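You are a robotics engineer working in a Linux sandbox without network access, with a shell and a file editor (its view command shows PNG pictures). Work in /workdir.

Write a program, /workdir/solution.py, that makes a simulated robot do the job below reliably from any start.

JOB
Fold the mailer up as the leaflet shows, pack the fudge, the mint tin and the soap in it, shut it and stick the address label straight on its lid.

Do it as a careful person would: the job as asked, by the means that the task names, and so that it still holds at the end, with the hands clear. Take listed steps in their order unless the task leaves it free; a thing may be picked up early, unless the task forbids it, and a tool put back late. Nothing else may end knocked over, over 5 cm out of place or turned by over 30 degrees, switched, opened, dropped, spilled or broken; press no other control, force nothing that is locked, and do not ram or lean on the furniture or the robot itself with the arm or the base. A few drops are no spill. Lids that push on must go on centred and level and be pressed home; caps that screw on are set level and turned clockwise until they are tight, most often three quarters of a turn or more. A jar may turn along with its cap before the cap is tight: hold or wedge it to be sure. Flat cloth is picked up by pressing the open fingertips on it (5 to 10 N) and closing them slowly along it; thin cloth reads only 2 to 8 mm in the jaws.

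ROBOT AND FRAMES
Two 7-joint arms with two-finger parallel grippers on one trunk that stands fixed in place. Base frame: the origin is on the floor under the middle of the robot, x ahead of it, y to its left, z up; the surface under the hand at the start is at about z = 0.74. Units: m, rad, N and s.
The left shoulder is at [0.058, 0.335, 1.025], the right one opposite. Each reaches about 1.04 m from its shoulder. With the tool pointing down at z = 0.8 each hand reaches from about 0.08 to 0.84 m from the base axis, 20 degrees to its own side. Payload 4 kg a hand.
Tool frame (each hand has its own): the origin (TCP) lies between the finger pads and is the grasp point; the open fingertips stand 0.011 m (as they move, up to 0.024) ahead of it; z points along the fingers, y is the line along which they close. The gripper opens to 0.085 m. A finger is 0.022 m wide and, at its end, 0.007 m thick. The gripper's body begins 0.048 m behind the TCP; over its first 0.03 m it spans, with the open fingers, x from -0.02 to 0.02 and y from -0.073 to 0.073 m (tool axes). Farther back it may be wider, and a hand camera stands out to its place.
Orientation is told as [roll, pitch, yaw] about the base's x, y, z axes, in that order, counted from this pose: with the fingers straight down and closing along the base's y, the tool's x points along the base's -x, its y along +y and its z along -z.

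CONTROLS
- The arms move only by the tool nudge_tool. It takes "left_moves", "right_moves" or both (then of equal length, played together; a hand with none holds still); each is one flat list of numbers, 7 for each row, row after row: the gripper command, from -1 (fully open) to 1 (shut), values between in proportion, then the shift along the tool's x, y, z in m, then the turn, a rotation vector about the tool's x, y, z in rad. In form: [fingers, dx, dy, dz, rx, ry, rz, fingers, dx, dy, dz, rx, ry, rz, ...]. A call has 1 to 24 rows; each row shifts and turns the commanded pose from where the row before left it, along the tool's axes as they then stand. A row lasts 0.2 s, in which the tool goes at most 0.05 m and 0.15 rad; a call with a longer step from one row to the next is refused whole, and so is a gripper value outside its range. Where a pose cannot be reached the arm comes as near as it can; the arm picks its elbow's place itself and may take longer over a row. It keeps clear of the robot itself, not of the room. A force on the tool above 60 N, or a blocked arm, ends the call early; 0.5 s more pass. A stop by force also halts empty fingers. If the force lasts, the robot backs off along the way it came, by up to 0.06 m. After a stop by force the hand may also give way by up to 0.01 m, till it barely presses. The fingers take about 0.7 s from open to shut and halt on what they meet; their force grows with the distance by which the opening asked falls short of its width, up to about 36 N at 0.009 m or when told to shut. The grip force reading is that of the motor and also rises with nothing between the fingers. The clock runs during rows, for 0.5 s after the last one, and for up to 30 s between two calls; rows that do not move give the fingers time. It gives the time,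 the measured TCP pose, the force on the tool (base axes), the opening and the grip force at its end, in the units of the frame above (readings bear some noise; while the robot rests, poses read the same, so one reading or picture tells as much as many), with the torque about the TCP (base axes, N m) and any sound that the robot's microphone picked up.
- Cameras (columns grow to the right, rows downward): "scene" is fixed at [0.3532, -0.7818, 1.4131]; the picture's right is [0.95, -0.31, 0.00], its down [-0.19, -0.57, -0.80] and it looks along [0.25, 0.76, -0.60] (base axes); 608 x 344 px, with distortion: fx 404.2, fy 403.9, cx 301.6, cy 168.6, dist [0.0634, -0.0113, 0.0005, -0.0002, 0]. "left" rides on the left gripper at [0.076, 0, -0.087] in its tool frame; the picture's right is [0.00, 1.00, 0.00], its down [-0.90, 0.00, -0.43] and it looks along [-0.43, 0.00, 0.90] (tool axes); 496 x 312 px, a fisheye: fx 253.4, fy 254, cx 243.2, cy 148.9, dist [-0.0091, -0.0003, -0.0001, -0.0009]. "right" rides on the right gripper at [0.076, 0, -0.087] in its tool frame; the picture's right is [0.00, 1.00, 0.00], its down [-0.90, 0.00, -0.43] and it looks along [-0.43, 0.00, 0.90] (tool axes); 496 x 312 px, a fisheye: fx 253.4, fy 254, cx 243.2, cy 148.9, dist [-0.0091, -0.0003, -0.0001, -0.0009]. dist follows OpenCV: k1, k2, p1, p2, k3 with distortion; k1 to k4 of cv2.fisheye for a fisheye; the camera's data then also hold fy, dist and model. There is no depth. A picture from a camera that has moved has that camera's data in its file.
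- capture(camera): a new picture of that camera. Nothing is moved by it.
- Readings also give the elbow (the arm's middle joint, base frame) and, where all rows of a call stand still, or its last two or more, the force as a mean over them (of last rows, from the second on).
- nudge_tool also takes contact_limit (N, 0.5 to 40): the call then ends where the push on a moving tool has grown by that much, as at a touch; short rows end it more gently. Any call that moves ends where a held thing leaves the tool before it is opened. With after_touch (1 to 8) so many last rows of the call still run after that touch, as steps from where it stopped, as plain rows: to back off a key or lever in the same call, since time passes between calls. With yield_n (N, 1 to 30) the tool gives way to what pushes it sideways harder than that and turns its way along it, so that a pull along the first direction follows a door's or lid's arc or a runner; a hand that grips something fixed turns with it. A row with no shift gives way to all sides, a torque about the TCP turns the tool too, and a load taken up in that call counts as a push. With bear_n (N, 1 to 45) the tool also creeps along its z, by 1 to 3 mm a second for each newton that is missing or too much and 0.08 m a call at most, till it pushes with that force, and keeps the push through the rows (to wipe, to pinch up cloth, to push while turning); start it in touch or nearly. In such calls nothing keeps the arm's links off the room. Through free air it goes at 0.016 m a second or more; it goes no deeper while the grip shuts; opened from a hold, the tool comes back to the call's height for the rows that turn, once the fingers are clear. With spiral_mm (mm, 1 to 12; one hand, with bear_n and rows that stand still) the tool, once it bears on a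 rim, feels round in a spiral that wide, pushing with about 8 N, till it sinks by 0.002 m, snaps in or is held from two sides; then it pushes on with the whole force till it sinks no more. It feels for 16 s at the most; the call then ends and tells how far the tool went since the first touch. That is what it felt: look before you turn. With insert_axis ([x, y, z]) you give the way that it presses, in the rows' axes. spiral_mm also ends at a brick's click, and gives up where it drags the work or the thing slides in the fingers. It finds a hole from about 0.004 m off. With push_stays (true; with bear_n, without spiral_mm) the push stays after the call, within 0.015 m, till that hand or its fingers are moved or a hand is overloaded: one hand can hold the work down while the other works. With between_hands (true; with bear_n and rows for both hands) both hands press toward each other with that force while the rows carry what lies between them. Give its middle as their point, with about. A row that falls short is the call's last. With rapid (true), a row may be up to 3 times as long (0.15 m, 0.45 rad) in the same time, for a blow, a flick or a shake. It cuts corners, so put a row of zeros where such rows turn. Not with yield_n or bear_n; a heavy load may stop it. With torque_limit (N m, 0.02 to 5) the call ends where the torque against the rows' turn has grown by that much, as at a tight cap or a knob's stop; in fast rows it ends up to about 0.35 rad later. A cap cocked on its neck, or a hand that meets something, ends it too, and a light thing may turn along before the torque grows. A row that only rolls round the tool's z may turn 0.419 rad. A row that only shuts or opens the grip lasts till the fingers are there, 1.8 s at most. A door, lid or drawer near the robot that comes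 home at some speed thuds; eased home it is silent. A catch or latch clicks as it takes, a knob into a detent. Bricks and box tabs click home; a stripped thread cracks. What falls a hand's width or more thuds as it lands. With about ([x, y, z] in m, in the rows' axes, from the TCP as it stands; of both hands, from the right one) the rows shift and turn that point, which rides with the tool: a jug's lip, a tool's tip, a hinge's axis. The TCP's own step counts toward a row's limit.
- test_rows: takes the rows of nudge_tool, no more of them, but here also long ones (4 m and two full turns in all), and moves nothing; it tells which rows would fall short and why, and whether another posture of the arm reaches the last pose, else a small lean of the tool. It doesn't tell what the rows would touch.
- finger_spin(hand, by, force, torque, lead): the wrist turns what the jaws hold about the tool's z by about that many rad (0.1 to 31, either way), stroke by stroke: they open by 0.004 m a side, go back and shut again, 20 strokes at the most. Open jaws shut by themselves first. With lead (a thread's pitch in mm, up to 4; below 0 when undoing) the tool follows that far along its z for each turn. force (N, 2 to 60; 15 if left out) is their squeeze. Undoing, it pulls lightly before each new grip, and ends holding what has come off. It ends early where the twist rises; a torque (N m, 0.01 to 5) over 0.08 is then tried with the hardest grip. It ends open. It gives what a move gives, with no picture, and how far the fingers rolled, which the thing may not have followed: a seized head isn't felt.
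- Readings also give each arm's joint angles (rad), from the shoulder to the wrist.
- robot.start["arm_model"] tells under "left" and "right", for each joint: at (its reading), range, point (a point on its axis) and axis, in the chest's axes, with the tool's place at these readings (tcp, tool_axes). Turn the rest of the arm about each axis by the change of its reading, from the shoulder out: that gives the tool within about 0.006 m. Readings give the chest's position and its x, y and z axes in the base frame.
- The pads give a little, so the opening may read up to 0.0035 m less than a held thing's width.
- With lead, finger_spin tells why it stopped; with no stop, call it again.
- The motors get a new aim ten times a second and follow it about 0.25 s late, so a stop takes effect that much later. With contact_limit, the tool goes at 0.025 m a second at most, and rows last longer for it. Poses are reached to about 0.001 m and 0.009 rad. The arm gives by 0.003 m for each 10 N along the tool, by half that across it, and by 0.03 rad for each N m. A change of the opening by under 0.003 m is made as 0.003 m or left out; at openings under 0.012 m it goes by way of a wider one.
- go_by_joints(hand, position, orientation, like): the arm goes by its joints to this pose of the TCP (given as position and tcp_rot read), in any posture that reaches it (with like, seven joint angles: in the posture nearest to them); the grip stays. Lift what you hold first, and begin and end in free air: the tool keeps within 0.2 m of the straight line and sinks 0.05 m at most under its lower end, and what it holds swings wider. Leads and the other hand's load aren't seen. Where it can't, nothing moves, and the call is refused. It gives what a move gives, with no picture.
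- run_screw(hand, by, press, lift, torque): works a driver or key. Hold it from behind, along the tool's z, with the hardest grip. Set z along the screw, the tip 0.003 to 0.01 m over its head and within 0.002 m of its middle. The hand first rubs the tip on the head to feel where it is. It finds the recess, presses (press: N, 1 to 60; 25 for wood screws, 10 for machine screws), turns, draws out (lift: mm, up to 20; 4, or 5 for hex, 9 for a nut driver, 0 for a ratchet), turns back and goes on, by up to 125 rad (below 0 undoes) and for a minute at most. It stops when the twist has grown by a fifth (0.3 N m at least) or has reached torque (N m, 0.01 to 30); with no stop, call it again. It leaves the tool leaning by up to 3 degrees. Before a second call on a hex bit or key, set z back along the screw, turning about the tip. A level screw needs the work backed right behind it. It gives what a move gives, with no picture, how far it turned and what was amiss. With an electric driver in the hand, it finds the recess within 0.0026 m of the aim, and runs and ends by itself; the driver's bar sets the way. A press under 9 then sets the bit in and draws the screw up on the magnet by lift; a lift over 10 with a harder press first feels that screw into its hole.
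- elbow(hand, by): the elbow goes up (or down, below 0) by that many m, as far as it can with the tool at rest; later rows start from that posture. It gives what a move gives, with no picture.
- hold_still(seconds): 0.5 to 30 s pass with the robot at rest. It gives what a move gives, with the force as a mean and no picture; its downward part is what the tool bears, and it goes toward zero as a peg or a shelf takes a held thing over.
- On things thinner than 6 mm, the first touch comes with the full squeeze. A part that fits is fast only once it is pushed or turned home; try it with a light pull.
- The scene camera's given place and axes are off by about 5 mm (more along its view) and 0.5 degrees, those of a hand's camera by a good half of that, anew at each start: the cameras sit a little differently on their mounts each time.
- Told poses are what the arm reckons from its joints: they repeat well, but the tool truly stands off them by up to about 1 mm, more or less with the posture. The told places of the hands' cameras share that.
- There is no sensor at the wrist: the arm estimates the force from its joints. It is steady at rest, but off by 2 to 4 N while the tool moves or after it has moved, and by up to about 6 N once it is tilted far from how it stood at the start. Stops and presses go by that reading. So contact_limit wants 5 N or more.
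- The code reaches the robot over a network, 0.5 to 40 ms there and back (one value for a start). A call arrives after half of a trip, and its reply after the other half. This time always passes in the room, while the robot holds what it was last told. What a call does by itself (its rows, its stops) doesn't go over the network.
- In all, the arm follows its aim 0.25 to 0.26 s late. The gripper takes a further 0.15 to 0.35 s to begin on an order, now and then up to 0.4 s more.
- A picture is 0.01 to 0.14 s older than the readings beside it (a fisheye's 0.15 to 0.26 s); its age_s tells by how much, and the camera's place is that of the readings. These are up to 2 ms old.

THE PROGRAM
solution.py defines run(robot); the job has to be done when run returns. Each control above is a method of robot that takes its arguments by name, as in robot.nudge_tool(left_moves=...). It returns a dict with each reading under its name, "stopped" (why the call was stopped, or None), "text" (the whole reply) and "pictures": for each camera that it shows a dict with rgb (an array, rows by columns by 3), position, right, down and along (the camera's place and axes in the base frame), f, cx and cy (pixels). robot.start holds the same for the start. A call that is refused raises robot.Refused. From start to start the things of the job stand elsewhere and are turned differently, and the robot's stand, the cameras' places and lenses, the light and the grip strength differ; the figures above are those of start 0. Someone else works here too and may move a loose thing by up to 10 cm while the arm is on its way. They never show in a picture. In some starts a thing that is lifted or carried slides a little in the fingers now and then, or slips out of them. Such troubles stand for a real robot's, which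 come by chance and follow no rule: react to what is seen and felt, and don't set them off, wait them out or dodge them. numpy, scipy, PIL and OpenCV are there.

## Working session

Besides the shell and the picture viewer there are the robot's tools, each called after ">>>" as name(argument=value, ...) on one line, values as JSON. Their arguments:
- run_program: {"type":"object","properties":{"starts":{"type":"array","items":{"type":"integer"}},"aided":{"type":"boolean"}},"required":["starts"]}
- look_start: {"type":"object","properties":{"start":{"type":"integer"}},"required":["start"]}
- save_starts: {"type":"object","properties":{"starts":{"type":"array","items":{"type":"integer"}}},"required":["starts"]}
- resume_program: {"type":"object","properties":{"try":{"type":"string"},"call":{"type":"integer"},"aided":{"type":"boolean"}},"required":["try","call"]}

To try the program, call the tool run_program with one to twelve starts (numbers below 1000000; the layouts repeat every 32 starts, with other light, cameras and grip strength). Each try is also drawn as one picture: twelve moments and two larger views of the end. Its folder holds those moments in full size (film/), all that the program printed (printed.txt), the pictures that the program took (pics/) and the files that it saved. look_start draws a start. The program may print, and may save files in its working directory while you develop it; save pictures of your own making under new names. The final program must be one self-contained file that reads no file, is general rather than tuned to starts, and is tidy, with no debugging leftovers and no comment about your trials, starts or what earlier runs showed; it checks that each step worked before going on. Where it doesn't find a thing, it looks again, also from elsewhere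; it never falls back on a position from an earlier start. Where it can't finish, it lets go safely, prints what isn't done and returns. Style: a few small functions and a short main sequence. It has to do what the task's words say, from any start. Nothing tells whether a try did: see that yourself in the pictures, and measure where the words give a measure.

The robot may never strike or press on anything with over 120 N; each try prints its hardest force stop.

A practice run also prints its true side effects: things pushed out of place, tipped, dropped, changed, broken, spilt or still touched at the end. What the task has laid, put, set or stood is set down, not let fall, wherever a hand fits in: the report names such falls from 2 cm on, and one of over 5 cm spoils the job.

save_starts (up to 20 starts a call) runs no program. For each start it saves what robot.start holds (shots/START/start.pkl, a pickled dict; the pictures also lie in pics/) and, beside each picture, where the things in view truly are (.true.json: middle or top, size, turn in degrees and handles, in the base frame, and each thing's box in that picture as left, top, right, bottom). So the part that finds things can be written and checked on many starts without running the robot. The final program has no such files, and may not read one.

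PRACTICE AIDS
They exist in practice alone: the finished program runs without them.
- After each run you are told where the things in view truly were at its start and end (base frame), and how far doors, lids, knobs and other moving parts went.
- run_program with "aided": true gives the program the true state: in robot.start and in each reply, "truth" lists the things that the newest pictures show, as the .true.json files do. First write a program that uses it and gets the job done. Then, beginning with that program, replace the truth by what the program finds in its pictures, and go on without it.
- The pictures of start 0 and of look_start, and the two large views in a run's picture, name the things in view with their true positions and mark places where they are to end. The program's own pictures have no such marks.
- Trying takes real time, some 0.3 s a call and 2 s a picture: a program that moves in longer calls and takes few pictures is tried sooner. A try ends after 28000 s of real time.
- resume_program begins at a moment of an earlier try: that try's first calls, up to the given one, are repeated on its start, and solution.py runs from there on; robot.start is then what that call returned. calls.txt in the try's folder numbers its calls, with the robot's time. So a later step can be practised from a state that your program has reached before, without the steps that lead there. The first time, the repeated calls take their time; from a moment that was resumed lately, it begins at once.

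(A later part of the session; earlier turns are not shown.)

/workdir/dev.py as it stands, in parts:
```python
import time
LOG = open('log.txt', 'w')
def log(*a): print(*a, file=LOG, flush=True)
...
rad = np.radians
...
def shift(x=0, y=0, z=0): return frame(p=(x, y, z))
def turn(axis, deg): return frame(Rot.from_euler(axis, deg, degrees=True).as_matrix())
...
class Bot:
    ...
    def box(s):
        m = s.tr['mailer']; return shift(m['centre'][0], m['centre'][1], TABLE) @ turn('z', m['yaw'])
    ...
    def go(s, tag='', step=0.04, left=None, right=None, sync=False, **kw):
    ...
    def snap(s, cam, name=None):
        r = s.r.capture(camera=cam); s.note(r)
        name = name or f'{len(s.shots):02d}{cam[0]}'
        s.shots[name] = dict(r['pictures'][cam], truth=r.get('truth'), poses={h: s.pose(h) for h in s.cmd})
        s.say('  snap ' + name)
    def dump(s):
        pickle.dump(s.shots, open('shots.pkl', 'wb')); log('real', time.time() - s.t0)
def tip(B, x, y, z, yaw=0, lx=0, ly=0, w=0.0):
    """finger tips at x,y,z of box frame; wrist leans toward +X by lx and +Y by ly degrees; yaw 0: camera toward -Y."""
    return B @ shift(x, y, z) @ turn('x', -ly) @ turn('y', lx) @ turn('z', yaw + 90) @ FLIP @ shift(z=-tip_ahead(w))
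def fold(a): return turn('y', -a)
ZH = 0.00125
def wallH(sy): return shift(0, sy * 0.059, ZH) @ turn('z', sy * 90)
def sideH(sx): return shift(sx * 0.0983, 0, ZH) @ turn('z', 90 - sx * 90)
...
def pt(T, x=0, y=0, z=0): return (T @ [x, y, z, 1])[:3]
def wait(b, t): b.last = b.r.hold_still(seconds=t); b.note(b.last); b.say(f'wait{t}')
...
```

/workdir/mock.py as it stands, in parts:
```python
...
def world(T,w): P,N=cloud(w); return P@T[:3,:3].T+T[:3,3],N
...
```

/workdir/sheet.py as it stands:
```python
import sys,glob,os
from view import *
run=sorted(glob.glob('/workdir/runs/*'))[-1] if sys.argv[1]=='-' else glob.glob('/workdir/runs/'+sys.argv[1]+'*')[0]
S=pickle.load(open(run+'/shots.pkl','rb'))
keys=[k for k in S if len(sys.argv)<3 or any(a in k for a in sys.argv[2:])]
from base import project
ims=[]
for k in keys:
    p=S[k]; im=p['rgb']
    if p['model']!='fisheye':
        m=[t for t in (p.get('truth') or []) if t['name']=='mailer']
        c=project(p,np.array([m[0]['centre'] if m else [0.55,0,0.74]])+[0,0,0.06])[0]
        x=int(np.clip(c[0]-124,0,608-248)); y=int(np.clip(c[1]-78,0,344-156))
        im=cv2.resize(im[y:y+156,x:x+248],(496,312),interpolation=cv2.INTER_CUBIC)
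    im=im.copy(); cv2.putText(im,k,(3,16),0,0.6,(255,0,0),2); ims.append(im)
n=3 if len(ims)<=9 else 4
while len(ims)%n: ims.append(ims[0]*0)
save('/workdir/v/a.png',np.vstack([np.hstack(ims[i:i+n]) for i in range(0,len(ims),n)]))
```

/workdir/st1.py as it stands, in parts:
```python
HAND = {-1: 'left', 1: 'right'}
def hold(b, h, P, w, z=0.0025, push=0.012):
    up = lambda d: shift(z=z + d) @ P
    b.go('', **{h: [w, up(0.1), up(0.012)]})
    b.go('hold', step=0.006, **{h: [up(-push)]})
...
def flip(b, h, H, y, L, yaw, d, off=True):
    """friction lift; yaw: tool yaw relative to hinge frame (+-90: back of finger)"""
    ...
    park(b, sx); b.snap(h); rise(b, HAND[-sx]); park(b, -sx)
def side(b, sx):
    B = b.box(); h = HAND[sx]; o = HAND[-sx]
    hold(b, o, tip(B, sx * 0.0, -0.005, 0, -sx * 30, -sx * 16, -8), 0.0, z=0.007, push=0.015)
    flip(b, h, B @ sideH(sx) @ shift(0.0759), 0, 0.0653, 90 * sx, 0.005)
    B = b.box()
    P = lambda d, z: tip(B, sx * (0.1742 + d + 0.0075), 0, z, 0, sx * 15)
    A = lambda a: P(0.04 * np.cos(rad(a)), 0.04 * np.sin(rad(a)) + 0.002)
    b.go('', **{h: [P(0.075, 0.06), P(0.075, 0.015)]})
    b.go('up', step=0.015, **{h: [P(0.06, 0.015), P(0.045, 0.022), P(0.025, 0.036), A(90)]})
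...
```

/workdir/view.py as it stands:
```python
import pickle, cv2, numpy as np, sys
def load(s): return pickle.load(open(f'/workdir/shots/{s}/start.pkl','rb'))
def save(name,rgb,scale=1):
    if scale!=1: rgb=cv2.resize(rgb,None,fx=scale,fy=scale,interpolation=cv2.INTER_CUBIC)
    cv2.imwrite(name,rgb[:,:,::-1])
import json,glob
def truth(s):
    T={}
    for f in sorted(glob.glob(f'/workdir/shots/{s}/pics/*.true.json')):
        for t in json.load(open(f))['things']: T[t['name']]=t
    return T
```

View /workdir/v/a.png

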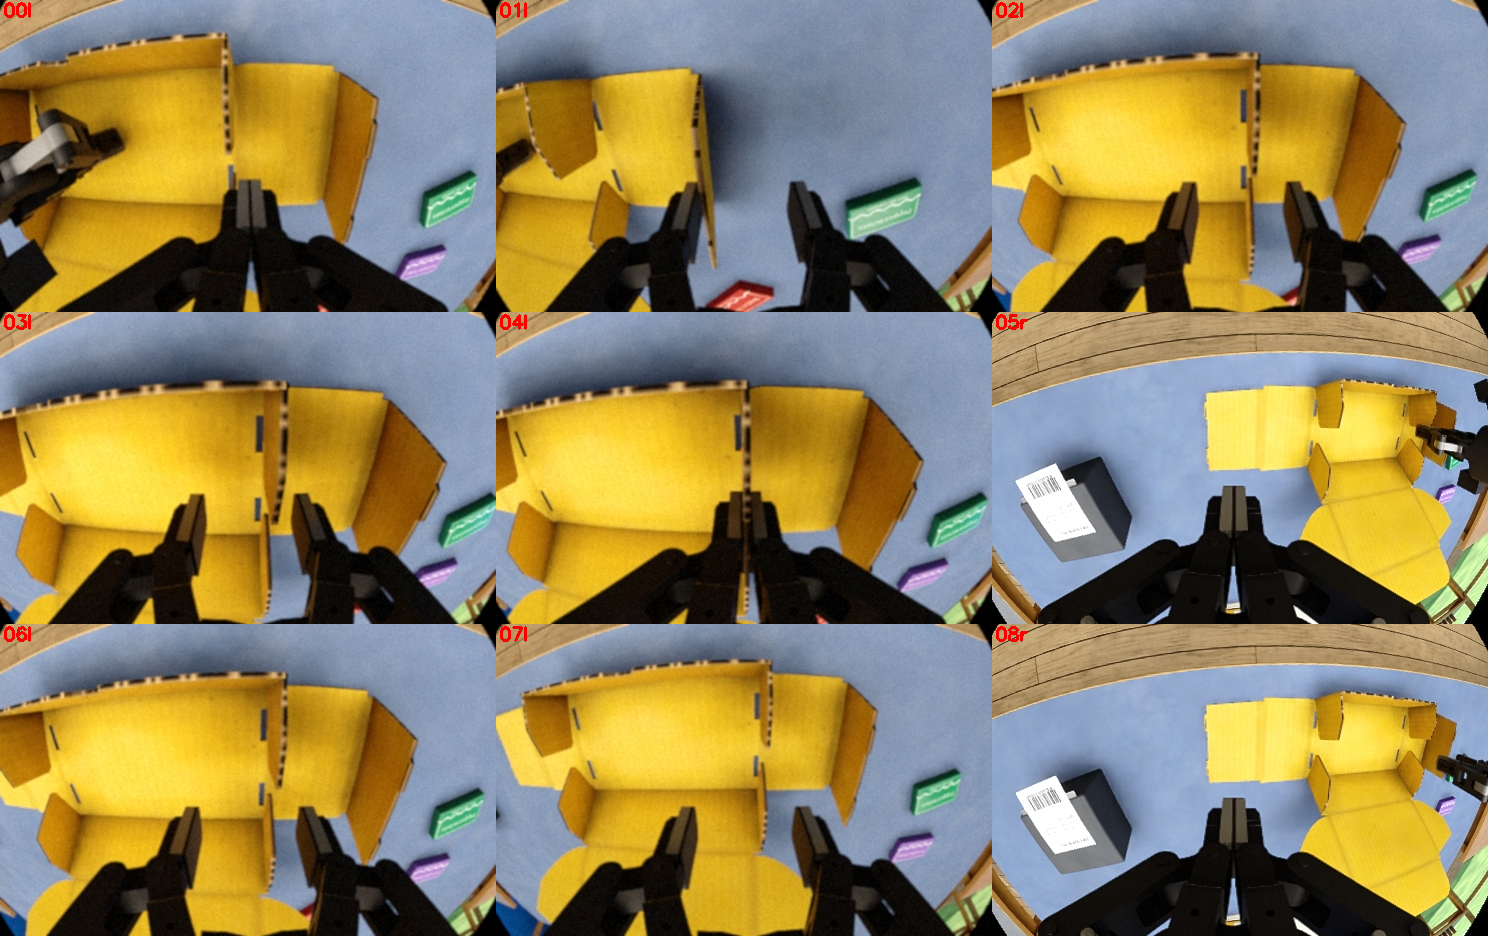

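```bash
cd /workdir && python3 - <<'E'
s=open('st1.py').read()
i=s.index('def side(')
s=s[:i]+'''def side1(b, sx):
    B = b.box(); h = HAND[sx]; o = HAND[-sx]
    flip(b, h, B @ sideH(sx) @ shift(0.0759), 0, 0.0653, 90 * sx, 0.005)
    B = b.box()
    P = lambda d, z: tip(B, sx * (0.1742 + d + 0.0075), 0, z, 0, sx * 15)
    A = lambda a: P(0.04 * np.cos(rad(a)), 0.04 * np.sin(rad(a)) + 0.002)
    b.go('', **{h: [P(0.075, 0.06), P(0.075, 0.015)]})
    b.go('up', step=0.015, **{h: [P(0.06, 0.015), P(0.045, 0.022), P(0.025, 0.036), A(90)]})
    b.go('over', **{h: [A(a) for a in np.linspace(100, 170, 7)]})
    wait(b, 8)
    b.go('back', **{h: [A(a) for a in np.linspace(150, 80, 5)] + [P(0.02, 0.09)]})
    def G(O, I, back=0.0):
        p = pt(sideH(sx) @ fold(O) @ shift(0.0759) @ fold(I), 0.042 + back)
        return tip(B, p[0], 0, p[2], 0, -sx * (O + I - 90))
    b.go('pre', **{h: [0.05, G(0, 90, 0.05), G(0, 90, 0.05), G(0, 90)]})
    b.go('grip', **{h: [0.0]})
    b.go('o30', **{h: [G(a, 90 - a / 5) for a in range(5, 31, 5)]})
    b.go('o75', **{h: [G(a, 90 - a / 5) for a in range(35, 76, 5)]})
    b.snap(h); b.snap('scene')
    b.go('open', **{h: [0.045]})
    b.go('out', **{h: [G(75, 75, 0.05), tip(B, sx * 0.1, 0, 0.16)]})
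    b.snap(h)
def side2(b, sx):
    B = b.box(); h = HAND[sx]; o = HAND[-sx]
    P = lambda x, z, w=0.045, lean=0: tip(B, sx * x, 0, z, 0, sx * lean, w=w) @ shift(y=-sx * w / 2)
    A = lambda a: P(0.0983 + 0.084 * np.cos(rad(a)) + 0.005, 0.084 * np.sin(rad(a)))
    b.go('rel', **{h: [P(0.18, 0.15), P(0.18, 0.07)]})
    b.snap(h)
    b.go('s1', **{h: [A(a) for a in range(50, 91, 10)]})
    b.go('s2', **{h: [A(100), A(110), P(0.066, 0.072)]})
    b.snap(h)
    b.go('s3', step=0.01, **{h: [P(0.062, 0.055)]})
    b.go('s4', step=0.01, **{h: [P(0.06, 0.03)]})
    b.snap(h)
    for w in (0.033, 0.021): b.go(f'w{w}', **{h: [w, P(0.102 - w, 0.03, w)]})
    b.go('pinch', **{h: [0.009, P(0.0902, 0.03, 0.009), 0.0]})
    wait(b, 3)
    b.snap(h)
    b.go('open', **{h: [0.05]})
    b.go('up', **{h: [P(0.07, 0.12, 0.05)]})
    b.snap(h); b.snap(o)
'''
open('st1.py','w').write(s)
E
cat > e8.py <<'E'
def run(robot):
    b = Bot(robot)
    B = b.box()
    hold(b, 'right', tip(B, 0.125, 0, 0, 0, 30), 0.0, z=0.0065, push=0.015)
    side1(b, -1)
    side2(b, -1)
    b.dump()
E
./mk st1.py e8.py; python3 mock.py 0.516 0.002 -94
```

```text
'hold' hold:154 run:268  LOW right 15 link
'o75' side1:241 run:269  HANDS 0 body-body
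'open' side1:243 run:269  HANDS 3 body-body
'out' side1:244 run:269  HANDS 1 body-body REACH left 2
time 49.50000000000007
```

>>> resume_program(try="019_start15", call=78, aided=true)

```text
start 15: the program ran to its end; ended at 256 s after 38 calls; force stops 0; side effects: post box right side is still touched; picture: runs/024_start15/film.png
truly, at the start (base frame, m): mailer middle [0.496, 0.001, 0.741], turned -93.0 degrees; fudge middle [0.788, 0.176, 0.748], turned -34.0 degrees; mailer inside top [0.5, 0.0, 0.743], turned -93.0 degrees; mint tin middle [0.607, 0.335, 0.748], turned -76.0 degrees; soap middle [0.72, 0.339, 0.748], turned -93.0 degrees; address label middle [0.537, -0.445, 0.816], turned -80.0 degrees; mailer left inner wall middle [0.507, 0.209, 0.741], turned to 0.0 degrees (shut 90.0, open 0.0); mailer left wall top middle [0.505, 0.171, 0.741], turned to 0.0 degrees (shut 90.0, open 0.0); mailer left outer wall middle [0.503, 0.133, 0.741], turned to -0.0 degrees (shut 90.0, open 0.0); mailer left back ear middle [0.594, 0.117, 0.741], turned to 0.0 degrees (shut 90.0, open 0.0); mailer left front ear middle [0.41, 0.126, 0.741], turned to -0.0 degrees (shut 90.0, open 0.0); mailer right front ear middle [0.398, -0.116, 0.741], turned to -0.0 degrees (shut 90.0, open 0.0); mailer right outer wall middle [0.49, -0.132, 0.741], turned to -0.0 degrees (shut 90.0, open 0.0); mailer right wall top middle [0.488, -0.17, 0.741], turned to 0.0 degrees (shut 90.0, open 0.0); mailer right inner wall middle [0.486, -0.207, 0.741], turned to 0.0 degrees (shut 90.0, open 0.0); mailer left lid wing middle [0.687, 0.104, 0.741], turned to 0.0 degrees (shut 90.0, open 0.0)
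truly, at the end (base frame, m): mailer middle [0.516, 0.002, 0.741], turned -94.0 degrees; fudge middle [0.788, 0.176, 0.748], turned -34.0 degrees; mailer inside top [0.52, 0.002, 0.743], turned -94.0 degrees; mint tin middle [0.607, 0.335, 0.748], turned -76.0 degrees; soap middle [0.72, 0.339, 0.748], turned -93.0 degrees; address label middle [0.537, -0.445, 0.816], turned -80.0 degrees; mailer right outer wall middle [0.508, -0.131, 0.741], turned to -0.0 degrees (shut 90.0, open 0.0); mailer right wall top middle [0.506, -0.168, 0.741], turned to 0.2 degrees (shut 90.0, open 0.0); mailer right front ear middle [0.467, -0.088, 0.781], turned to 93.1 degrees (shut 90.0, open 0.0); mailer right back ear middle [0.558, -0.096, 0.782], turned to 88.4 degrees (shut 90.0, open 0.0); mailer right inner wall middle [0.503, -0.206, 0.742], turned to -0.0 degrees (shut 90.0, open 0.0); mailer left front ear middle [0.479, 0.101, 0.781], turned to 86.0 degrees (shut 90.0, open 0.0); mailer left back ear middle [0.57, 0.094, 0.782], turned to 89.4 degrees (shut 90.0, open 0.0); mailer left lid wing middle [0.631, 0.108, 0.858], turned to 0.0 degrees (shut 90.0, open 0.0); mailer left inner wall middle [0.527, 0.165, 0.79], turned to 92.4 degrees (shut 90.0, open 0.0); mailer left outer wall middle [0.525, 0.134, 0.749], turned to 12.2 degrees (shut 90.0, open 0.0)
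truly, parts that move: mailer left inner wall turns from 90 (shut) to 0 (open) degrees: 0 at the start, 0 to 154.7 on the way, 92.4 at the end; mailer left wall top turns from 90 (shut) to 0 (open) degrees: 0 at the start, 0 to 13.4 on the way, 2.5 at the end; mailer left outer wall turns from 90 (shut) to 0 (open) degrees: -0 at the start, -0 to 68.7 on the way, 12.2 at the end; mailer left back ear turns from 90 (shut) to 0 (open) degrees: 0 at the start, 0 to 89.6 on the way, 89.4 at the end; mailer left front ear turns from 90 (shut) to 0 (open) degrees: -0 at the start, -0 to 90.3 on the way, 86 at the end; mailer right front ear turns from 90 (shut) to 0 (open) degrees: -0 at the start, -0 to 93.2 on the way, 93.1 at the end; mailer right outer wall turns from 90 (shut) to 0 (open) degrees: -0 at the start, -0 to 4.3 on the way, -0 at the end; mailer right wall top turns from 90 (shut) to 0 (open) degrees: 0 at the start, 0 to 0.2 on the way, 0.2 at the end
```

```bash
cd /workdir && ./lg; python3 sheet.py -
```

```text
hold t203 r:e-0.5,-0.8,11.6 F-4,-5,24 w0 | (0.516, 0.002, -94.0, 0) B=67 F=72 Rbe=88 Rfe=93
lifted t210 l:e-0.9,0.2,4.1 F0,1,3 w0 Lbe=89 Lfe=90 Li=84 Lt=6
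off t211 l:e-1.1,0.5,0.1 F-1,-2,-0 w0 Li=42 Lt=1
up t214 l:e-0.6,0.3,0.2 F-0,4,-1 w0 Li=81 Lo=4 Lt=8
over t216 l:e-1.1,-0.8,1.2 F-2,2,5 w0 Li=155 Lo=-0 Lt=13
wait8 t225
back t227 l:e-0.7,-0.3,0.6 F-0,-1,-3 w0 Li=92 Lt=2
pre t229 l:e-0.8,-0.4,-0.4 F-1,0,0 w50
grip t231 l:e-0.6,0.4,0.1 F-2,-0,1 w3 Li=90
o30 t232 l:e-0.1,3.7,0.1 F-1,7,-0 w4 | (0.516, 0.002, -94.0, 4) Li=96 Lo=14 Ro=4
   >> left hand out of reach, approached as far as the arm can: row 9 (row 9: the arm would meet the other arm; short by 0.009 m and 0.07 rad)
o75 t235 l:e-0.1,8.9,2.1 F1,2,2 w3 | (0.516, 0.002, -94.0, 0) Li=77 Lo=69 Ro=-0
  snap 00l t235
  snap 01s t235
open t236 l:e-0.5,-0.5,-0.8 F-0,-1,0 w45 Li=91 Lo=31
   >> left hand out of reach, approached as far as the arm can: row 1 (row 1: the arm would meet the other arm; short by 0.026 m and 0.035 rad)
out t237 l:e-3.5,-32.9,-75.2 F-0,0,0 w45
  snap 02l t237
rel t240 l:e0.5,-0.3,-0.1 F-1,-1,-1 w45
  snap 03l t240
s1 t241 l:e0.3,-0.1,0.5 F-1,1,-1 w45 Li=95
s2 t242 l:e0.1,-0.6,0.2 F-1,2,1 w45 Li=113 Lo=38
  snap 04l t242
s3 t243 l:e0.1,1.0,12.7 F-6,6,24 w48 Li=117
s4 t245 l:e-0.7,-0.4,1.4 F-0,0,2 w45 Li=152 Lo=21 Lt=7
  snap 05l t245
w0.033 t246 l:e-0.7,-0.5,1.0 F-0,-2,-1 w33 Lo=23
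w0.021 t248 l:e-0.5,-0.5,1.0 F-1,-2,0 w21
pinch t250 l:e0.1,-0.2,1.2 F-1,-1,-1 w0 Li=148
wait3 t253
  snap 06l t253
open t254 l:e-0.5,-1.2,1.4 F-1,-2,2 w51 Lfe=86 Li=142 Lo=-0 Lt=2
up t256 l:e-0.3,0.0,1.1 F-2,0,-2 w50 Li=92 Lo=12
  snap 07l t256
  snap 08r t256
real 70.71305441856384
```

View /workdir/v/a.png

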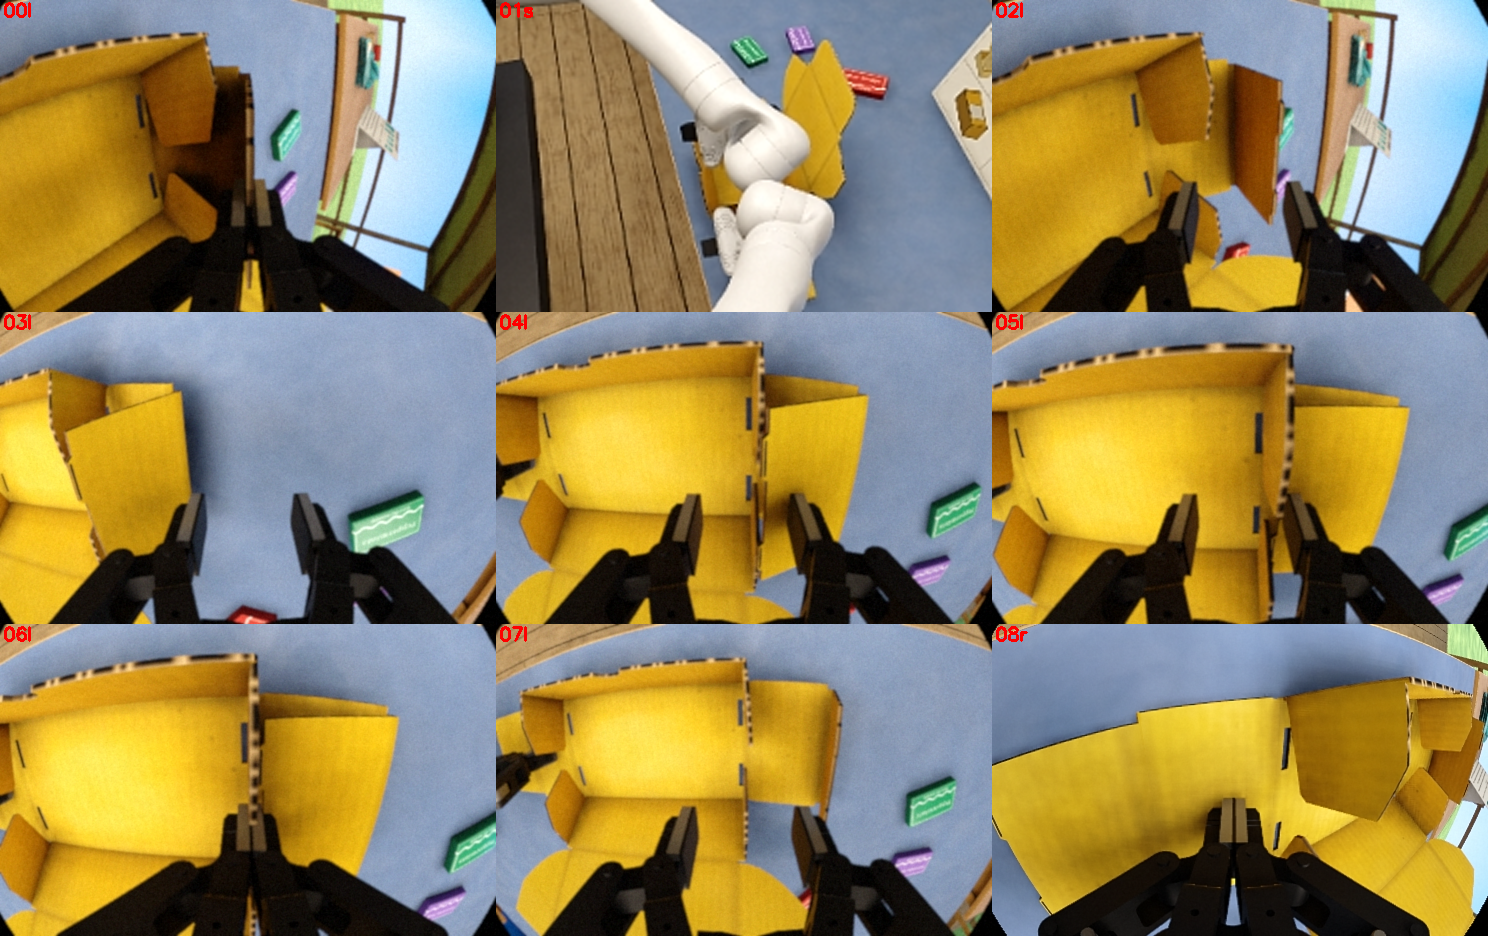

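```bash
cd /workdir && python3 - <<'E'
s=open('st1.py').read()
i=s.index("    b.go('o30'")
s=s[:i]+'''    b.go('o55', **{h: [G(a, 90 - a * 0.4) for a in range(5, 56, 5)]})
    b.go('open', **{h: [0.045]})
    b.go('out', **{h: [tip(B, sx * 0.125, 0, 0.14)]})
def side2(b, sx):
    B = b.box(); h = HAND[sx]; o = HAND[-sx]
    P = lambda x, z, w, lean=0: tip(B, sx * (0.0995 + x), 0, z, 0, sx * lean, w=w) @ shift(y=sx * w / 2)
    A = lambda a: P(0.058 * np.cos(rad(a)), 0.058 * np.sin(rad(a)), 0.085, 55)
    b.go('rel', **{h: [0.085, P(0.15, 0.11, 0.085, 55), P(0.13, 0.011, 0.085, 55), P(0.11, 0.011, 0.085, 55)]})
    b.snap(h)
    b.go('s0', step=0.02, **{h: [A(11)]})
    b.go('s1', **{h: [A(a) for a in range(20, 51, 10)]})
    b.go('s2', **{h: [A(a) for a in range(60, 91, 10)]})
    b.snap(h)
    b.go('narrow', **{h: [0.042, P(0, 0.058, 0.085, 55), P(0, 0.058, 0.064, 55), P(0, 0.058, 0.042, 55)]})
    b.go('r25', **{h: [P(0, 0.055, 0.042, a) for a in range(50, 24, -5)]})
    b.go('r0', **{h: [P(0, 0.05, 0.042, a) for a in range(20, -1, -5)]})
    b.snap(h)
    for w, z in ((0.031, 0.04), (0.02, 0.033)): b.go(f'w{w}', **{h: [w, P(0, z, w)]})
    b.snap(h)
    b.go('pinch', **{h: [0.009, P(0, 0.028, 0.009), 0.0]})
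    wait(b, 3)
    b.snap(h)
    b.go('open', **{h: [0.04]})
    b.go('up', **{h: [P(0.015, 0.12, 0.04)]})
    b.snap(h); b.snap(o)
'''
open('st1.py','w').write(s)
E
./mk st1.py e8.py; python3 mock.py 0.516 0.002 -94
```

```text
'hold' hold:154 run:268  LOW right 15 link
'rel' side2:247 run:270  LOW left 12 link
's0' side2:249 run:270  LOW left 12 link
time 52.20000000000012
```

>>> resume_program(try="019_start15", call=78, aided=true)

```text
start 15: the program ran to its end; ended at 265 s after 37 calls; force stops 0; side effects: post box right side is still touched; post box left roll is still touched; post box left inner is still touched; picture: runs/025_start15/film.png
truly, at the start (base frame, m): mailer middle [0.496, 0.001, 0.741], turned -93.0 degrees; fudge middle [0.788, 0.176, 0.748], turned -34.0 degrees; mailer inside top [0.5, 0.0, 0.743], turned -93.0 degrees; mint tin middle [0.607, 0.335, 0.748], turned -76.0 degrees; soap middle [0.72, 0.339, 0.748], turned -93.0 degrees; address label middle [0.537, -0.445, 0.816], turned -80.0 degrees; mailer left inner wall middle [0.507, 0.209, 0.741], turned to 0.0 degrees (shut 90.0, open 0.0); mailer left wall top middle [0.505, 0.171, 0.741], turned to 0.0 degrees (shut 90.0, open 0.0); mailer left outer wall middle [0.503, 0.133, 0.741], turned to -0.0 degrees (shut 90.0, open 0.0); mailer left back ear middle [0.594, 0.117, 0.741], turned to 0.0 degrees (shut 90.0, open 0.0); mailer left front ear middle [0.41, 0.126, 0.741], turned to -0.0 degrees (shut 90.0, open 0.0); mailer right front ear middle [0.398, -0.116, 0.741], turned to -0.0 degrees (shut 90.0, open 0.0); mailer right outer wall middle [0.49, -0.132, 0.741], turned to -0.0 degrees (shut 90.0, open 0.0); mailer right wall top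 middle [0.488, -0.17, 0.741], turned to 0.0 degrees (shut 90.0, open 0.0); mailer right inner wall middle [0.486, -0.207, 0.741], turned to 0.0 degrees (shut 90.0, open 0.0); mailer left lid wing middle [0.687, 0.104, 0.741], turned to 0.0 degrees (shut 90.0, open 0.0)
truly, at the end (base frame, m): mailer middle [0.514, -0.007, 0.796], turned -93.0 degrees; fudge middle [0.788, 0.176, 0.748], turned -34.0 degrees; mailer inside top [0.518, -0.008, 0.797], turned -93.0 degrees; mint tin middle [0.607, 0.335, 0.748], turned -76.0 degrees; soap middle [0.72, 0.339, 0.748], turned -93.0 degrees; address label middle [0.537, -0.445, 0.816], turned -80.0 degrees; mailer left outer wall middle [0.52, 0.098, 0.876], turned to 12.8 degrees (shut 90.0, open 0.0); mailer left inner wall middle [0.519, 0.093, 0.903], turned to 136.1 degrees (shut 90.0, open 0.0); mailer right outer wall middle [0.508, -0.123, 0.741], turned to 33.8 degrees (shut 90.0, open 0.0); mailer left wall top middle [0.521, 0.124, 0.904], turned to 3.6 degrees (shut 90.0, open 0.0); mailer right wall top middle [0.506, -0.161, 0.742], turned to 0.7 degrees (shut 90.0, open 0.0); mailer right front ear middle [0.462, -0.105, 0.778], turned to 92.5 degrees (shut 90.0, open 0.0); mailer right back ear middle [0.557, -0.112, 0.777], turned to 87.8 degrees (shut 90.0, open 0.0); mailer left back ear middle [0.566, 0.046, 0.883], turned to 89.9 degrees (shut 90.0, open 0.0); mailer left front ear middle [0.47, 0.051, 0.883], turned to 90.8 degrees (shut 90.0, open 0.0); mailer right inner wall middle [0.504, -0.198, 0.742], turned to 0.0 degrees (shut 90.0, open 0.0)
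truly, parts that move: mailer left inner wall turns from 90 (shut) to 0 (open) degrees: 0 at the start, 0 to 154.7 on the way, 136.1 at the end; mailer left wall top turns from 90 (shut) to 0 (open) degrees: 0 at the start, 0 to 12.6 on the way, 3.6 at the end; mailer left outer wall turns from 90 (shut) to 0 (open) degrees: -0 at the start, -0.5 to 67.9 on the way, 12.8 at the end; mailer left back ear turns from 90 (shut) to 0 (open) degrees: 0 at the start, 0 to 144.3 on the way, 89.9 at the end; mailer left front ear turns from 90 (shut) to 0 (open) degrees: -0 at the start, -0 to 148.2 on the way, 90.8 at the end; mailer right front ear turns from 90 (shut) to 0 (open) degrees: -0 at the start, -0 to 93.2 on the way, 92.5 at the end; mailer right outer wall turns from 90 (shut) to 0 (open) degrees: -0 at the start, -0 to 33.9 on the way, 33.8 at the end; mailer right wall top turns from 90 (shut) to 0 (open) degrees: 0 at the start, 0 to 0.7 on the way, 0.7 at the end
```

```bash
cd /workdir && ./lg; python3 sheet.py -
```

```text
hold t203 r:e-0.5,-0.8,11.6 F-4,-5,24 w0 | (0.516, 0.002, -94.0, 0) B=67 F=72 Rbe=88 Rfe=93
lifted t210 l:e-0.7,0.2,3.0 F-1,2,9 w0 Lbe=89 Lfe=90 Li=89
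off t211 l:e-0.8,-0.3,-0.2 F-2,-1,-2 w0 Li=42
up t214 l:e-0.9,-0.1,0.4 F-2,5,-0 w0 Li=81 Lo=5 Lt=9
over t216 l:e-1.4,-0.3,1.6 F-1,2,3 w0 Li=155 Lo=-0 Lt=13
wait8 t225
back t226 l:e-0.5,0.1,0.5 F0,0,-2 w0 Li=92 Lt=2
pre t230 l:e-0.1,1.0,-0.1 F-1,0,-0 w50
grip t232 l:e-1.2,0.7,0.7 F-2,-1,-1 w3 Li=89
o55 t234 l:e-0.8,1.4,-0.3 F0,2,-1 w3 | (0.517, 0.002, -94.0, 0) Li=70 Lo=52
open t237 l:e-0.9,-0.8,-0.8 F-1,1,1 w45 Li=86 Lo=21
out t238 l:e-0.6,-0.8,-0.2 F1,1,-1 w45
rel t242 l:e-1.5,0.2,-0.1 F-0,5,-0 w85
  snap 00l t242
s0 t243 l:e-1.0,0.2,-0.8 F-2,2,-0 w85 Li=94
s1 t244 l:e-1.3,-0.3,-0.8 F1,4,-2 w85 | (0.517, 0.002, -94.0, 5) Lo=33 Ro=5
s2 t246 l:e-0.5,0.8,-0.2 F-0,7,-1 w85 | (0.516, -0.001, -94.0, 14) Lo=36 Ro=14
  snap 01l t246
narrow t247 l:e-2.0,-5.0,-1.2 F1,-5,-1 w74 | (0.516, -0.002, -94.0, 18) Li=121 Lo=11 Ro=18
r25 t249 l:e-0.7,1.6,0.8 F-3,6,-0 w74 | (0.516, -0.001, -93.0, 17) Lbe=98 Lfe=98 Li=127 Lo=37
r0 t251 l:e0.0,2.2,1.4 F-1,5,-0 w74 | (0.516, 0.0, -94.0, 14) Lbe=143 Lfe=147 Li=124 Lo=66 Ro=14
  snap 02l t251
w0.031 t252 l:e0.0,0.3,0.5 F0,1,1 w74 | (0.516, 0.001, -94.0, 11) Ro=11
w0.02 t253 l:e0.1,0.5,-0.5 F2,-0,1 w74 | (0.516, 0.002, -94.0, 9) Li=129
  snap 03l t253
pinch t254 l:e0.1,0.1,-0.3 F3,-1,1 w74 Lbe=140 Lfe=143 Li=133 Lo=63 Ro=9
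wait3 t257 | (0.516, 0.002, -93.0, 9)
  snap 04l t257
open t263 l:e-0.6,0.5,-0.3 F3,-0,1 w74
up t265 l:e-3.1,-3.3,-1.3 F-0,-5,-5 w69 | (0.514, -0.007, -93.0, 34) Lbe=90 Lfe=91 Li=136 Lo=13 Ro=34
  snap 05l t265
  snap 06r t265
real 82.46942901611328
```

View /workdir/v/a.png

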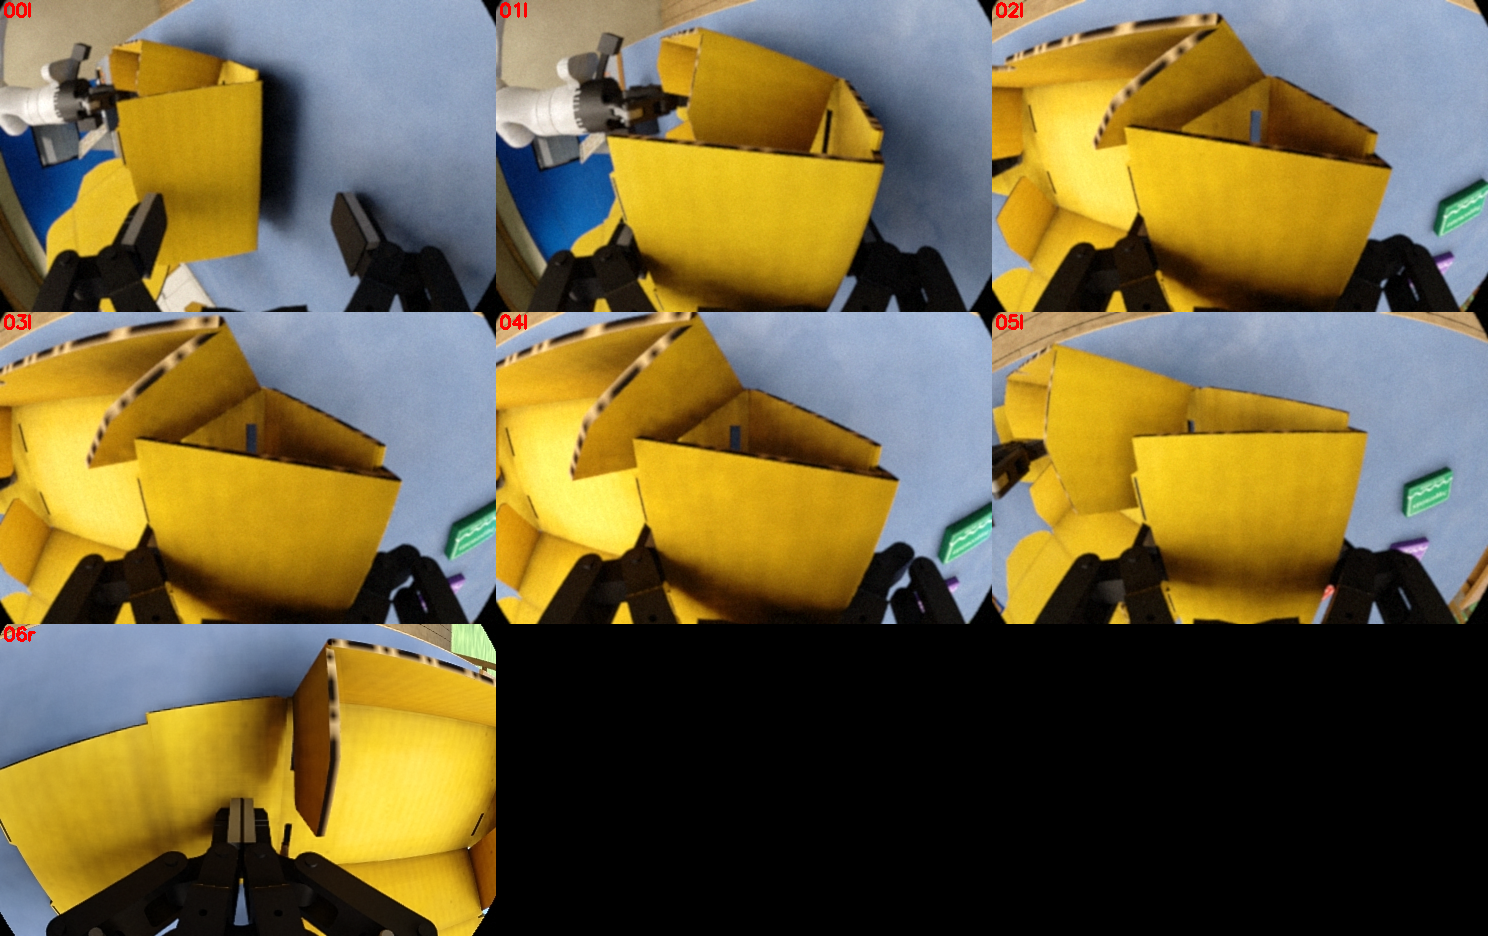

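```bash
cd /workdir && cat > model.py <<'E'
def card(a):
    """Panels of the mailer in its own frame, for crease angles a (deg): name -> (frame, outline in mm)."""
    g = lambda k: fold(a.get(k, 0))
    rect = lambda l, h: [(0, -h), (l, -h), (l, h), (0, h)]
    P = {'base': (shift(-0.0983, 0, ZH), rect(196.6, 59))}
    P['F'] = wallH(-1) @ g('F'), rect(68, 95)
    P['B'] = wallH(1) @ g('B'), rect(69, 95)
    P['Lid'] = P['B'][0] @ shift(0.069) @ g('Lid'), rect(114.7, 87)
    P['T'] = P['Lid'][0] @ shift(0.1147) @ g('T'), [(0, -81.5), (42, -81.5), (56, -75.5), (62, -61.5), (62, 61.5), (56, 75.5), (42, 81.5), (0, 81.5)]
    for sx, s in ((-1, 'L'), (1, 'R')):
        for sy, w, k in ((-1, 'F', 'fe'), (1, 'B', 'be')):
            m = sx * sy
            P[s + k] = P[w][0] @ shift(0, -m * 0.095) @ turn('z', -m * 90) @ g(s + k), [(x, m * y) for x, y in ((0, 2), (49, 2.5), (53, 6), (53, 50.5), (29, 64.5), (0, 66))]
        P[s + 'o'] = sideH(sx) @ g(s + 'o'), rect(69, 59)
        P[s + 't'] = P[s + 'o'][0] @ shift(0.069) @ g(s + 't'), rect(6.9, 55.5)
        P[s + 'i'] = P[s + 't'][0] @ shift(0.0069) @ g(s + 'i'), rect(65.3, 53)
        P[s + 'w'] = P['Lid'][0] @ shift(0, -sx * 0.087) @ turn('z', -sx * 90) @ g(s + 'w'), [(x, sx * y) for x, y in ((0, 2.5), (9, 4.5), (22, 10.5), (35, 20.5), (46, 33), (59, 52), (59, 87), (0, 108))]
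    return P
E
cat > clear.py <<'E'
"""clearance helpers for pose design"""
import numpy as np
from mock import *
src=open('/workdir/base.py').read()+open('/workdir/dev.py').read().replace("open('log.txt', 'w')","open('/dev/null','w')")+open('/workdir/model.py').read()
exec(src)
_g={}
def cardpts(a):
    P=[];N=[]
    for k,(T,o) in card(a).items():
        if k not in _g:
            o=np.array(o,np.float32); g=np.stack(np.meshgrid(np.arange(0,200,3.),np.arange(-120,120,3.)),-1).reshape(-1,2)
            g=g[[cv2.pointPolygonTest(o,tuple(map(float,p)),False)>=0 for p in g]]
            e=np.vstack([np.linspace(o[i-1],o[i],int(np.linalg.norm(o[i]-o[i-1])/2)+2) for i in range(len(o))])
            _g[k]=np.vstack([g,e])/1000
        p=_g[k]@T[:3,:2].T+T[:3,3]; P.append(p); N+=[k]*len(p)
    return np.vstack(P),np.array(N)
def gaps(T,w,a,lim=0.012):
    """T tool pose in box frame"""
    C,N=cardpts(a); H,M=world(T,w); d,i=cKDTree(H).query(C,distance_upper_bound=lim); o={}
    for k in set(N[np.isfinite(d)]):
        j=np.where(N==k)[0]; j=j[d[j].argmin()]; o[str(k)]=(round(float(d[j])*1000),str(M[i[j]]))
    return o
I4=np.eye(4)
E
python3 - <<'E'
import sys; sys.path.insert(0,'/workdir')
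from clear import *
a=dict(F=80,B=80,Lfe=90,Lbe=90,Rfe=95,Rbe=95)
for x,y,yaw,lx,ly in [(0,-.005,30,16,-8),(0.01,-.005,30,16,-8),(0.02,0,45,16,-8),(0.03,0,60,14,-5),(0.035,0,90,12,0),(0.035,0.0,90,15,-3),(0.03,0.0,75,15,-5),(0.02,0,0,10,-8),(0.0,0,0,12,-8)]:
    print((x,y,yaw,lx,ly),gaps(tip(I4,x,y,0.004,yaw,lx,ly),0,a,0.02))
E
```

```text
(0, -0.005, 30, 16, -8) {'base': (2, 'pad'), 'Rbe': (18, 'link'), 'Rfe': (16, 'cam'), 'F': (10, 'cam')}
(0.01, -0.005, 30, 16, -8) {'base': (1, 'pad'), 'Rbe': (13, 'link'), 'Rfe': (13, 'cam'), 'F': (10, 'cam')}
(0.02, 0, 45, 16, -8) {'base': (1, 'pad'), 'Rbe': (4, 'link'), 'Rfe': (13, 'cam'), 'F': (11, 'cam')}
(0.03, 0, 60, 14, -5) {'Lid': (18, 'link'), 'base': (1, 'pad'), 'Rbe': (4, 'link'), 'F': (10, 'link')}
(0.035, 0, 90, 12, 0) {'Rw': (19, 'link'), 'base': (0, 'pad'), 'B': (16, 'link'), 'Lid': (12, 'link'), 'F': (17, 'link')}
(0.035, 0.0, 90, 15, -3) {'Rw': (19, 'link'), 'Rfe': (19, 'link'), 'base': (0, 'pad'), 'Lid': (16, 'link'), 'F': (11, 'link')}
(0.03, 0.0, 75, 15, -5) {'Lid': (18, 'link'), 'base': (1, 'pad'), 'Rbe': (12, 'link'), 'F': (8, 'link')}
(0.02, 0, 0, 10, -8) {'base': (1, 'pad'), 'Rbe': (12, 'link'), 'Rfe': (5, 'link')}
(0.0, 0, 0, 12, -8) {'base': (1, 'pad'), 'Rfe': (15, 'link')}
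```

```bash
cd /workdir && python3 - <<'E'
s=open('st1.py').read()
s=s.replace("b.go('o55', **{h: [G(a, 90 - a * 0.4) for a in range(5, 56, 5)]})","b.go('o48', **{h: [G(a, 90 - a * 0.58) for a in range(4, 49, 4)]})")
s=s.replace("0.058 * np.cos(rad(a)), 0.058 * np.sin(rad(a)), 0.085, 55)","0.064 * np.cos(rad(a)), 0.06 * np.sin(rad(a)), 0.085, 60)")
s=s.replace("P(0.15, 0.11, 0.085, 55), P(0.13, 0.011, 0.085, 55), P(0.11, 0.011, 0.085, 55)","P(0.15, 0.11, 0.085, 60), P(0.13, 0.013, 0.085, 60), P(0.11, 0.013, 0.085, 60)")
s=s.replace("[A(11)]","[A(13)]").replace("P(0, 0.058, 0.085, 55), P(0, 0.058, 0.064, 55), P(0, 0.058, 0.042, 55)","P(0, 0.06, 0.085, 60), P(0, 0.06, 0.064, 60), P(0, 0.06, 0.042, 60)").replace("range(50, 24, -5)","range(55, 24, -5)")
open('st1.py','w').write(s)
E
cat > e8.py <<'E'
def run(robot):
    b = Bot(robot)
    B = b.box()
    hold(b, 'right', tip(B, 0.012, -0.005, 0, 30, 16, -8), 0.0, z=0.006, push=0.015)
    side1(b, -1)
    side2(b, -1)
    b.dump()
E
./mk st1.py e8.py; python3 mock.py 0.516 0.002 -94
```

```text
'rel' side2:247 run:270  LOW left 10 link
's0' side2:249 run:270  LOW left 10 link
'r0' side2:255 run:270  HANDS 8 link-box
'w0.031' side2:257 run:270  HANDS 10 link-box
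'w0.02' side2:257 run:270  HANDS 14 link-box
time 52.80000000000012
```

>>> resume_program(try="019_start15", call=78, aided=true)

```text
start 15: the program ran to its end; ended at 262 s after 37 calls; force stops 0; side effects: post box is still touched; picture: runs/026_start15/film.png
truly, at the start (base frame, m): mailer middle [0.496, 0.001, 0.741], turned -93.0 degrees; fudge middle [0.788, 0.176, 0.748], turned -34.0 degrees; mailer inside top [0.5, 0.0, 0.743], turned -93.0 degrees; mint tin middle [0.607, 0.335, 0.748], turned -76.0 degrees; soap middle [0.72, 0.339, 0.748], turned -93.0 degrees; address label middle [0.537, -0.445, 0.816], turned -80.0 degrees; mailer left inner wall middle [0.507, 0.209, 0.741], turned to 0.0 degrees (shut 90.0, open 0.0); mailer left wall top middle [0.505, 0.171, 0.741], turned to 0.0 degrees (shut 90.0, open 0.0); mailer left outer wall middle [0.503, 0.133, 0.741], turned to -0.0 degrees (shut 90.0, open 0.0); mailer left back ear middle [0.594, 0.117, 0.741], turned to 0.0 degrees (shut 90.0, open 0.0); mailer left front ear middle [0.41, 0.126, 0.741], turned to -0.0 degrees (shut 90.0, open 0.0); mailer right front ear middle [0.398, -0.116, 0.741], turned to -0.0 degrees (shut 90.0, open 0.0); mailer right outer wall middle [0.49, -0.132, 0.741], turned to -0.0 degrees (shut 90.0, open 0.0); mailer right wall top middle [0.488, -0.17, 0.741], turned to 0.0 degrees (shut 90.0, open 0.0); mailer right inner wall middle [0.486, -0.207, 0.741], turned to 0.0 degrees (shut 90.0, open 0.0); mailer left lid wing middle [0.687, 0.104, 0.741], turned to 0.0 degrees (shut 90.0, open 0.0)
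truly, at the end (base frame, m): mailer middle [0.517, 0.003, 0.741], turned -94.0 degrees; fudge middle [0.788, 0.176, 0.748], turned -34.0 degrees; mailer inside top [0.521, 0.003, 0.743], turned -94.0 degrees; mint tin middle [0.607, 0.335, 0.748], turned -76.0 degrees; soap middle [0.72, 0.339, 0.748], turned -93.0 degrees; address label middle [0.537, -0.445, 0.816], turned -80.0 degrees; mailer front wall middle [0.446, 0.007, 0.774], turned to 69.5 degrees (shut 90.0, open 0.0); mailer left inner wall middle [0.524, 0.12, 0.817], turned to 93.4 degrees (shut 90.0, open 0.0); mailer right front ear middle [0.465, -0.087, 0.782], turned to 93.2 degrees (shut 90.0, open 0.0); mailer back wall middle [0.59, -0.002, 0.773], turned to 65.2 degrees (shut 90.0, open 0.0); mailer right back ear middle [0.559, -0.096, 0.783], turned to 88.5 degrees (shut 90.0, open 0.0); mailer left wall top middle [0.526, 0.148, 0.797], turned to 6.9 degrees (shut 90.0, open 0.0); mailer left front ear middle [0.477, 0.102, 0.782], turned to 86.3 degrees (shut 90.0, open 0.0); mailer left back ear middle [0.572, 0.096, 0.783], turned to 87.4 degrees (shut 90.0, open 0.0); mailer right outer wall middle [0.508, -0.13, 0.742], turned to 0.0 degrees (shut 90.0, open 0.0); mailer left lid wing middle [0.636, 0.108, 0.856], turned to 0.0 degrees (shut 90.0, open 0.0)
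truly, parts that move: mailer left inner wall turns from 90 (shut) to 0 (open) degrees: 0 at the start, 0 to 154.7 on the way, 93.4 at the end; mailer left wall top turns from 90 (shut) to 0 (open) degrees: 0 at the start, 0 to 20.5 on the way, 6.9 at the end; mailer left outer wall turns from 90 (shut) to 0 (open) degrees: -0 at the start, -0 to 90.6 on the way, 89.8 at the end; mailer left back ear turns from 90 (shut) to 0 (open) degrees: 0 at the start, 0 to 91 on the way, 87.4 at the end; mailer left front ear turns from 90 (shut) to 0 (open) degrees: -0 at the start, -0 to 91 on the way, 86.3 at the end; mailer right front ear turns from 90 (shut) to 0 (open) degrees: -0 at the start, -0 to 93.2 on the way, 93.2 at the end; mailer right outer wall turns from 90 (shut) to 0 (open) degrees: -0 at the start, -0 to -0 on the way, 0 at the end; mailer right wall top turns from 90 (shut) to 0 (open) degrees: 0 at the start, 0 to 0 on the way, 0 at the end
```

```bash
cd /workdir && ./lg; python3 sheet.py -
```

```text
hold t204 r:e-1.1,-1.0,13.9 F-4,-6,23 w0 | (0.516, 0.002, -94.0, 0) B=67 F=72 Lbe=89 Lfe=90 Rbe=88 Rfe=93
lifted t210 l:e-0.5,0.5,3.1 F-3,3,10 w0 Li=88
off t212 l:e-1.3,0.1,-0.2 F0,-2,0 w0 Li=41
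up t215 l:e-1.0,-0.2,0.1 F-2,3,-1 w0 Li=81 Lo=4 Lt=9
over t217 l:e-0.9,-0.1,1.5 F-0,3,5 w0 Li=155 Lo=-0 Lt=13
wait8 t226
back t227 l:e-0.7,0.2,0.7 F-0,0,-3 w0 Li=92 Lt=3
pre t230 l:e-0.8,-0.3,-0.1 F-1,0,-0 w50
grip t232 l:e-0.4,-0.1,-0.5 F0,0,-0 w3 Li=88
o48 t235 l:e-0.3,-0.1,-0.4 F2,2,0 w3 Li=62 Lo=48
open t236 l:e-1.2,-1.1,-0.3 F-0,0,0 w45 Li=81 Lo=19
out t237 l:e-1.2,-0.7,-0.1 F-1,-1,-1 w45
rel t241 l:e-1.5,-0.1,-0.1 F1,3,-2 w85
  snap 00l t241
s0 t242 l:e-1.4,-0.4,-0.2 F-0,3,-3 w85 Li=91
s1 t244 l:e-0.9,0.2,-0.1 F1,5,-4 w85 Lo=47
s2 t245 l:e-1.2,-0.3,-0.9 F0,6,-2 w85 Lo=89
  snap 01l t245
narrow t247 l:e-1.0,-0.1,-0.7 F-0,2,-1 w42 B=65 F=69
r25 t249 l:e-1.2,0.7,-0.4 F0,2,-1 w42 Li=95
r0 t250 l:e-1.2,-0.2,-0.0 F-0,1,0 w43 Li=118 Lt=5
  snap 02l t250
w0.031 t252 l:e-1.4,-2.3,9.0 F-4,2,17 w37 Lt=10
w0.02 t254 l:e-1.5,-6.8,13.7 F-4,-8,22 w37 Li=115 Lt=16
  snap 03l t254
pinch t255 l:e-2.0,-11.8,17.4 F-4,-11,29 w37 Lt=18
wait3 t258 | (0.517, 0.002, -94.0, 0) Li=112 Lt=20
  snap 04l t258
open t261 l:e-2.8,-13.7,18.6 F0,-1,0 w41 Li=116 Lt=10
up t262 l:e-1.4,-0.2,-0.2 F0,-0,-2 w40 | (0.517, 0.003, -94.0, 0) Lfe=86 Li=93 Lt=7
  snap 05l t262
  snap 06r t262
real 88.42095375061035
```

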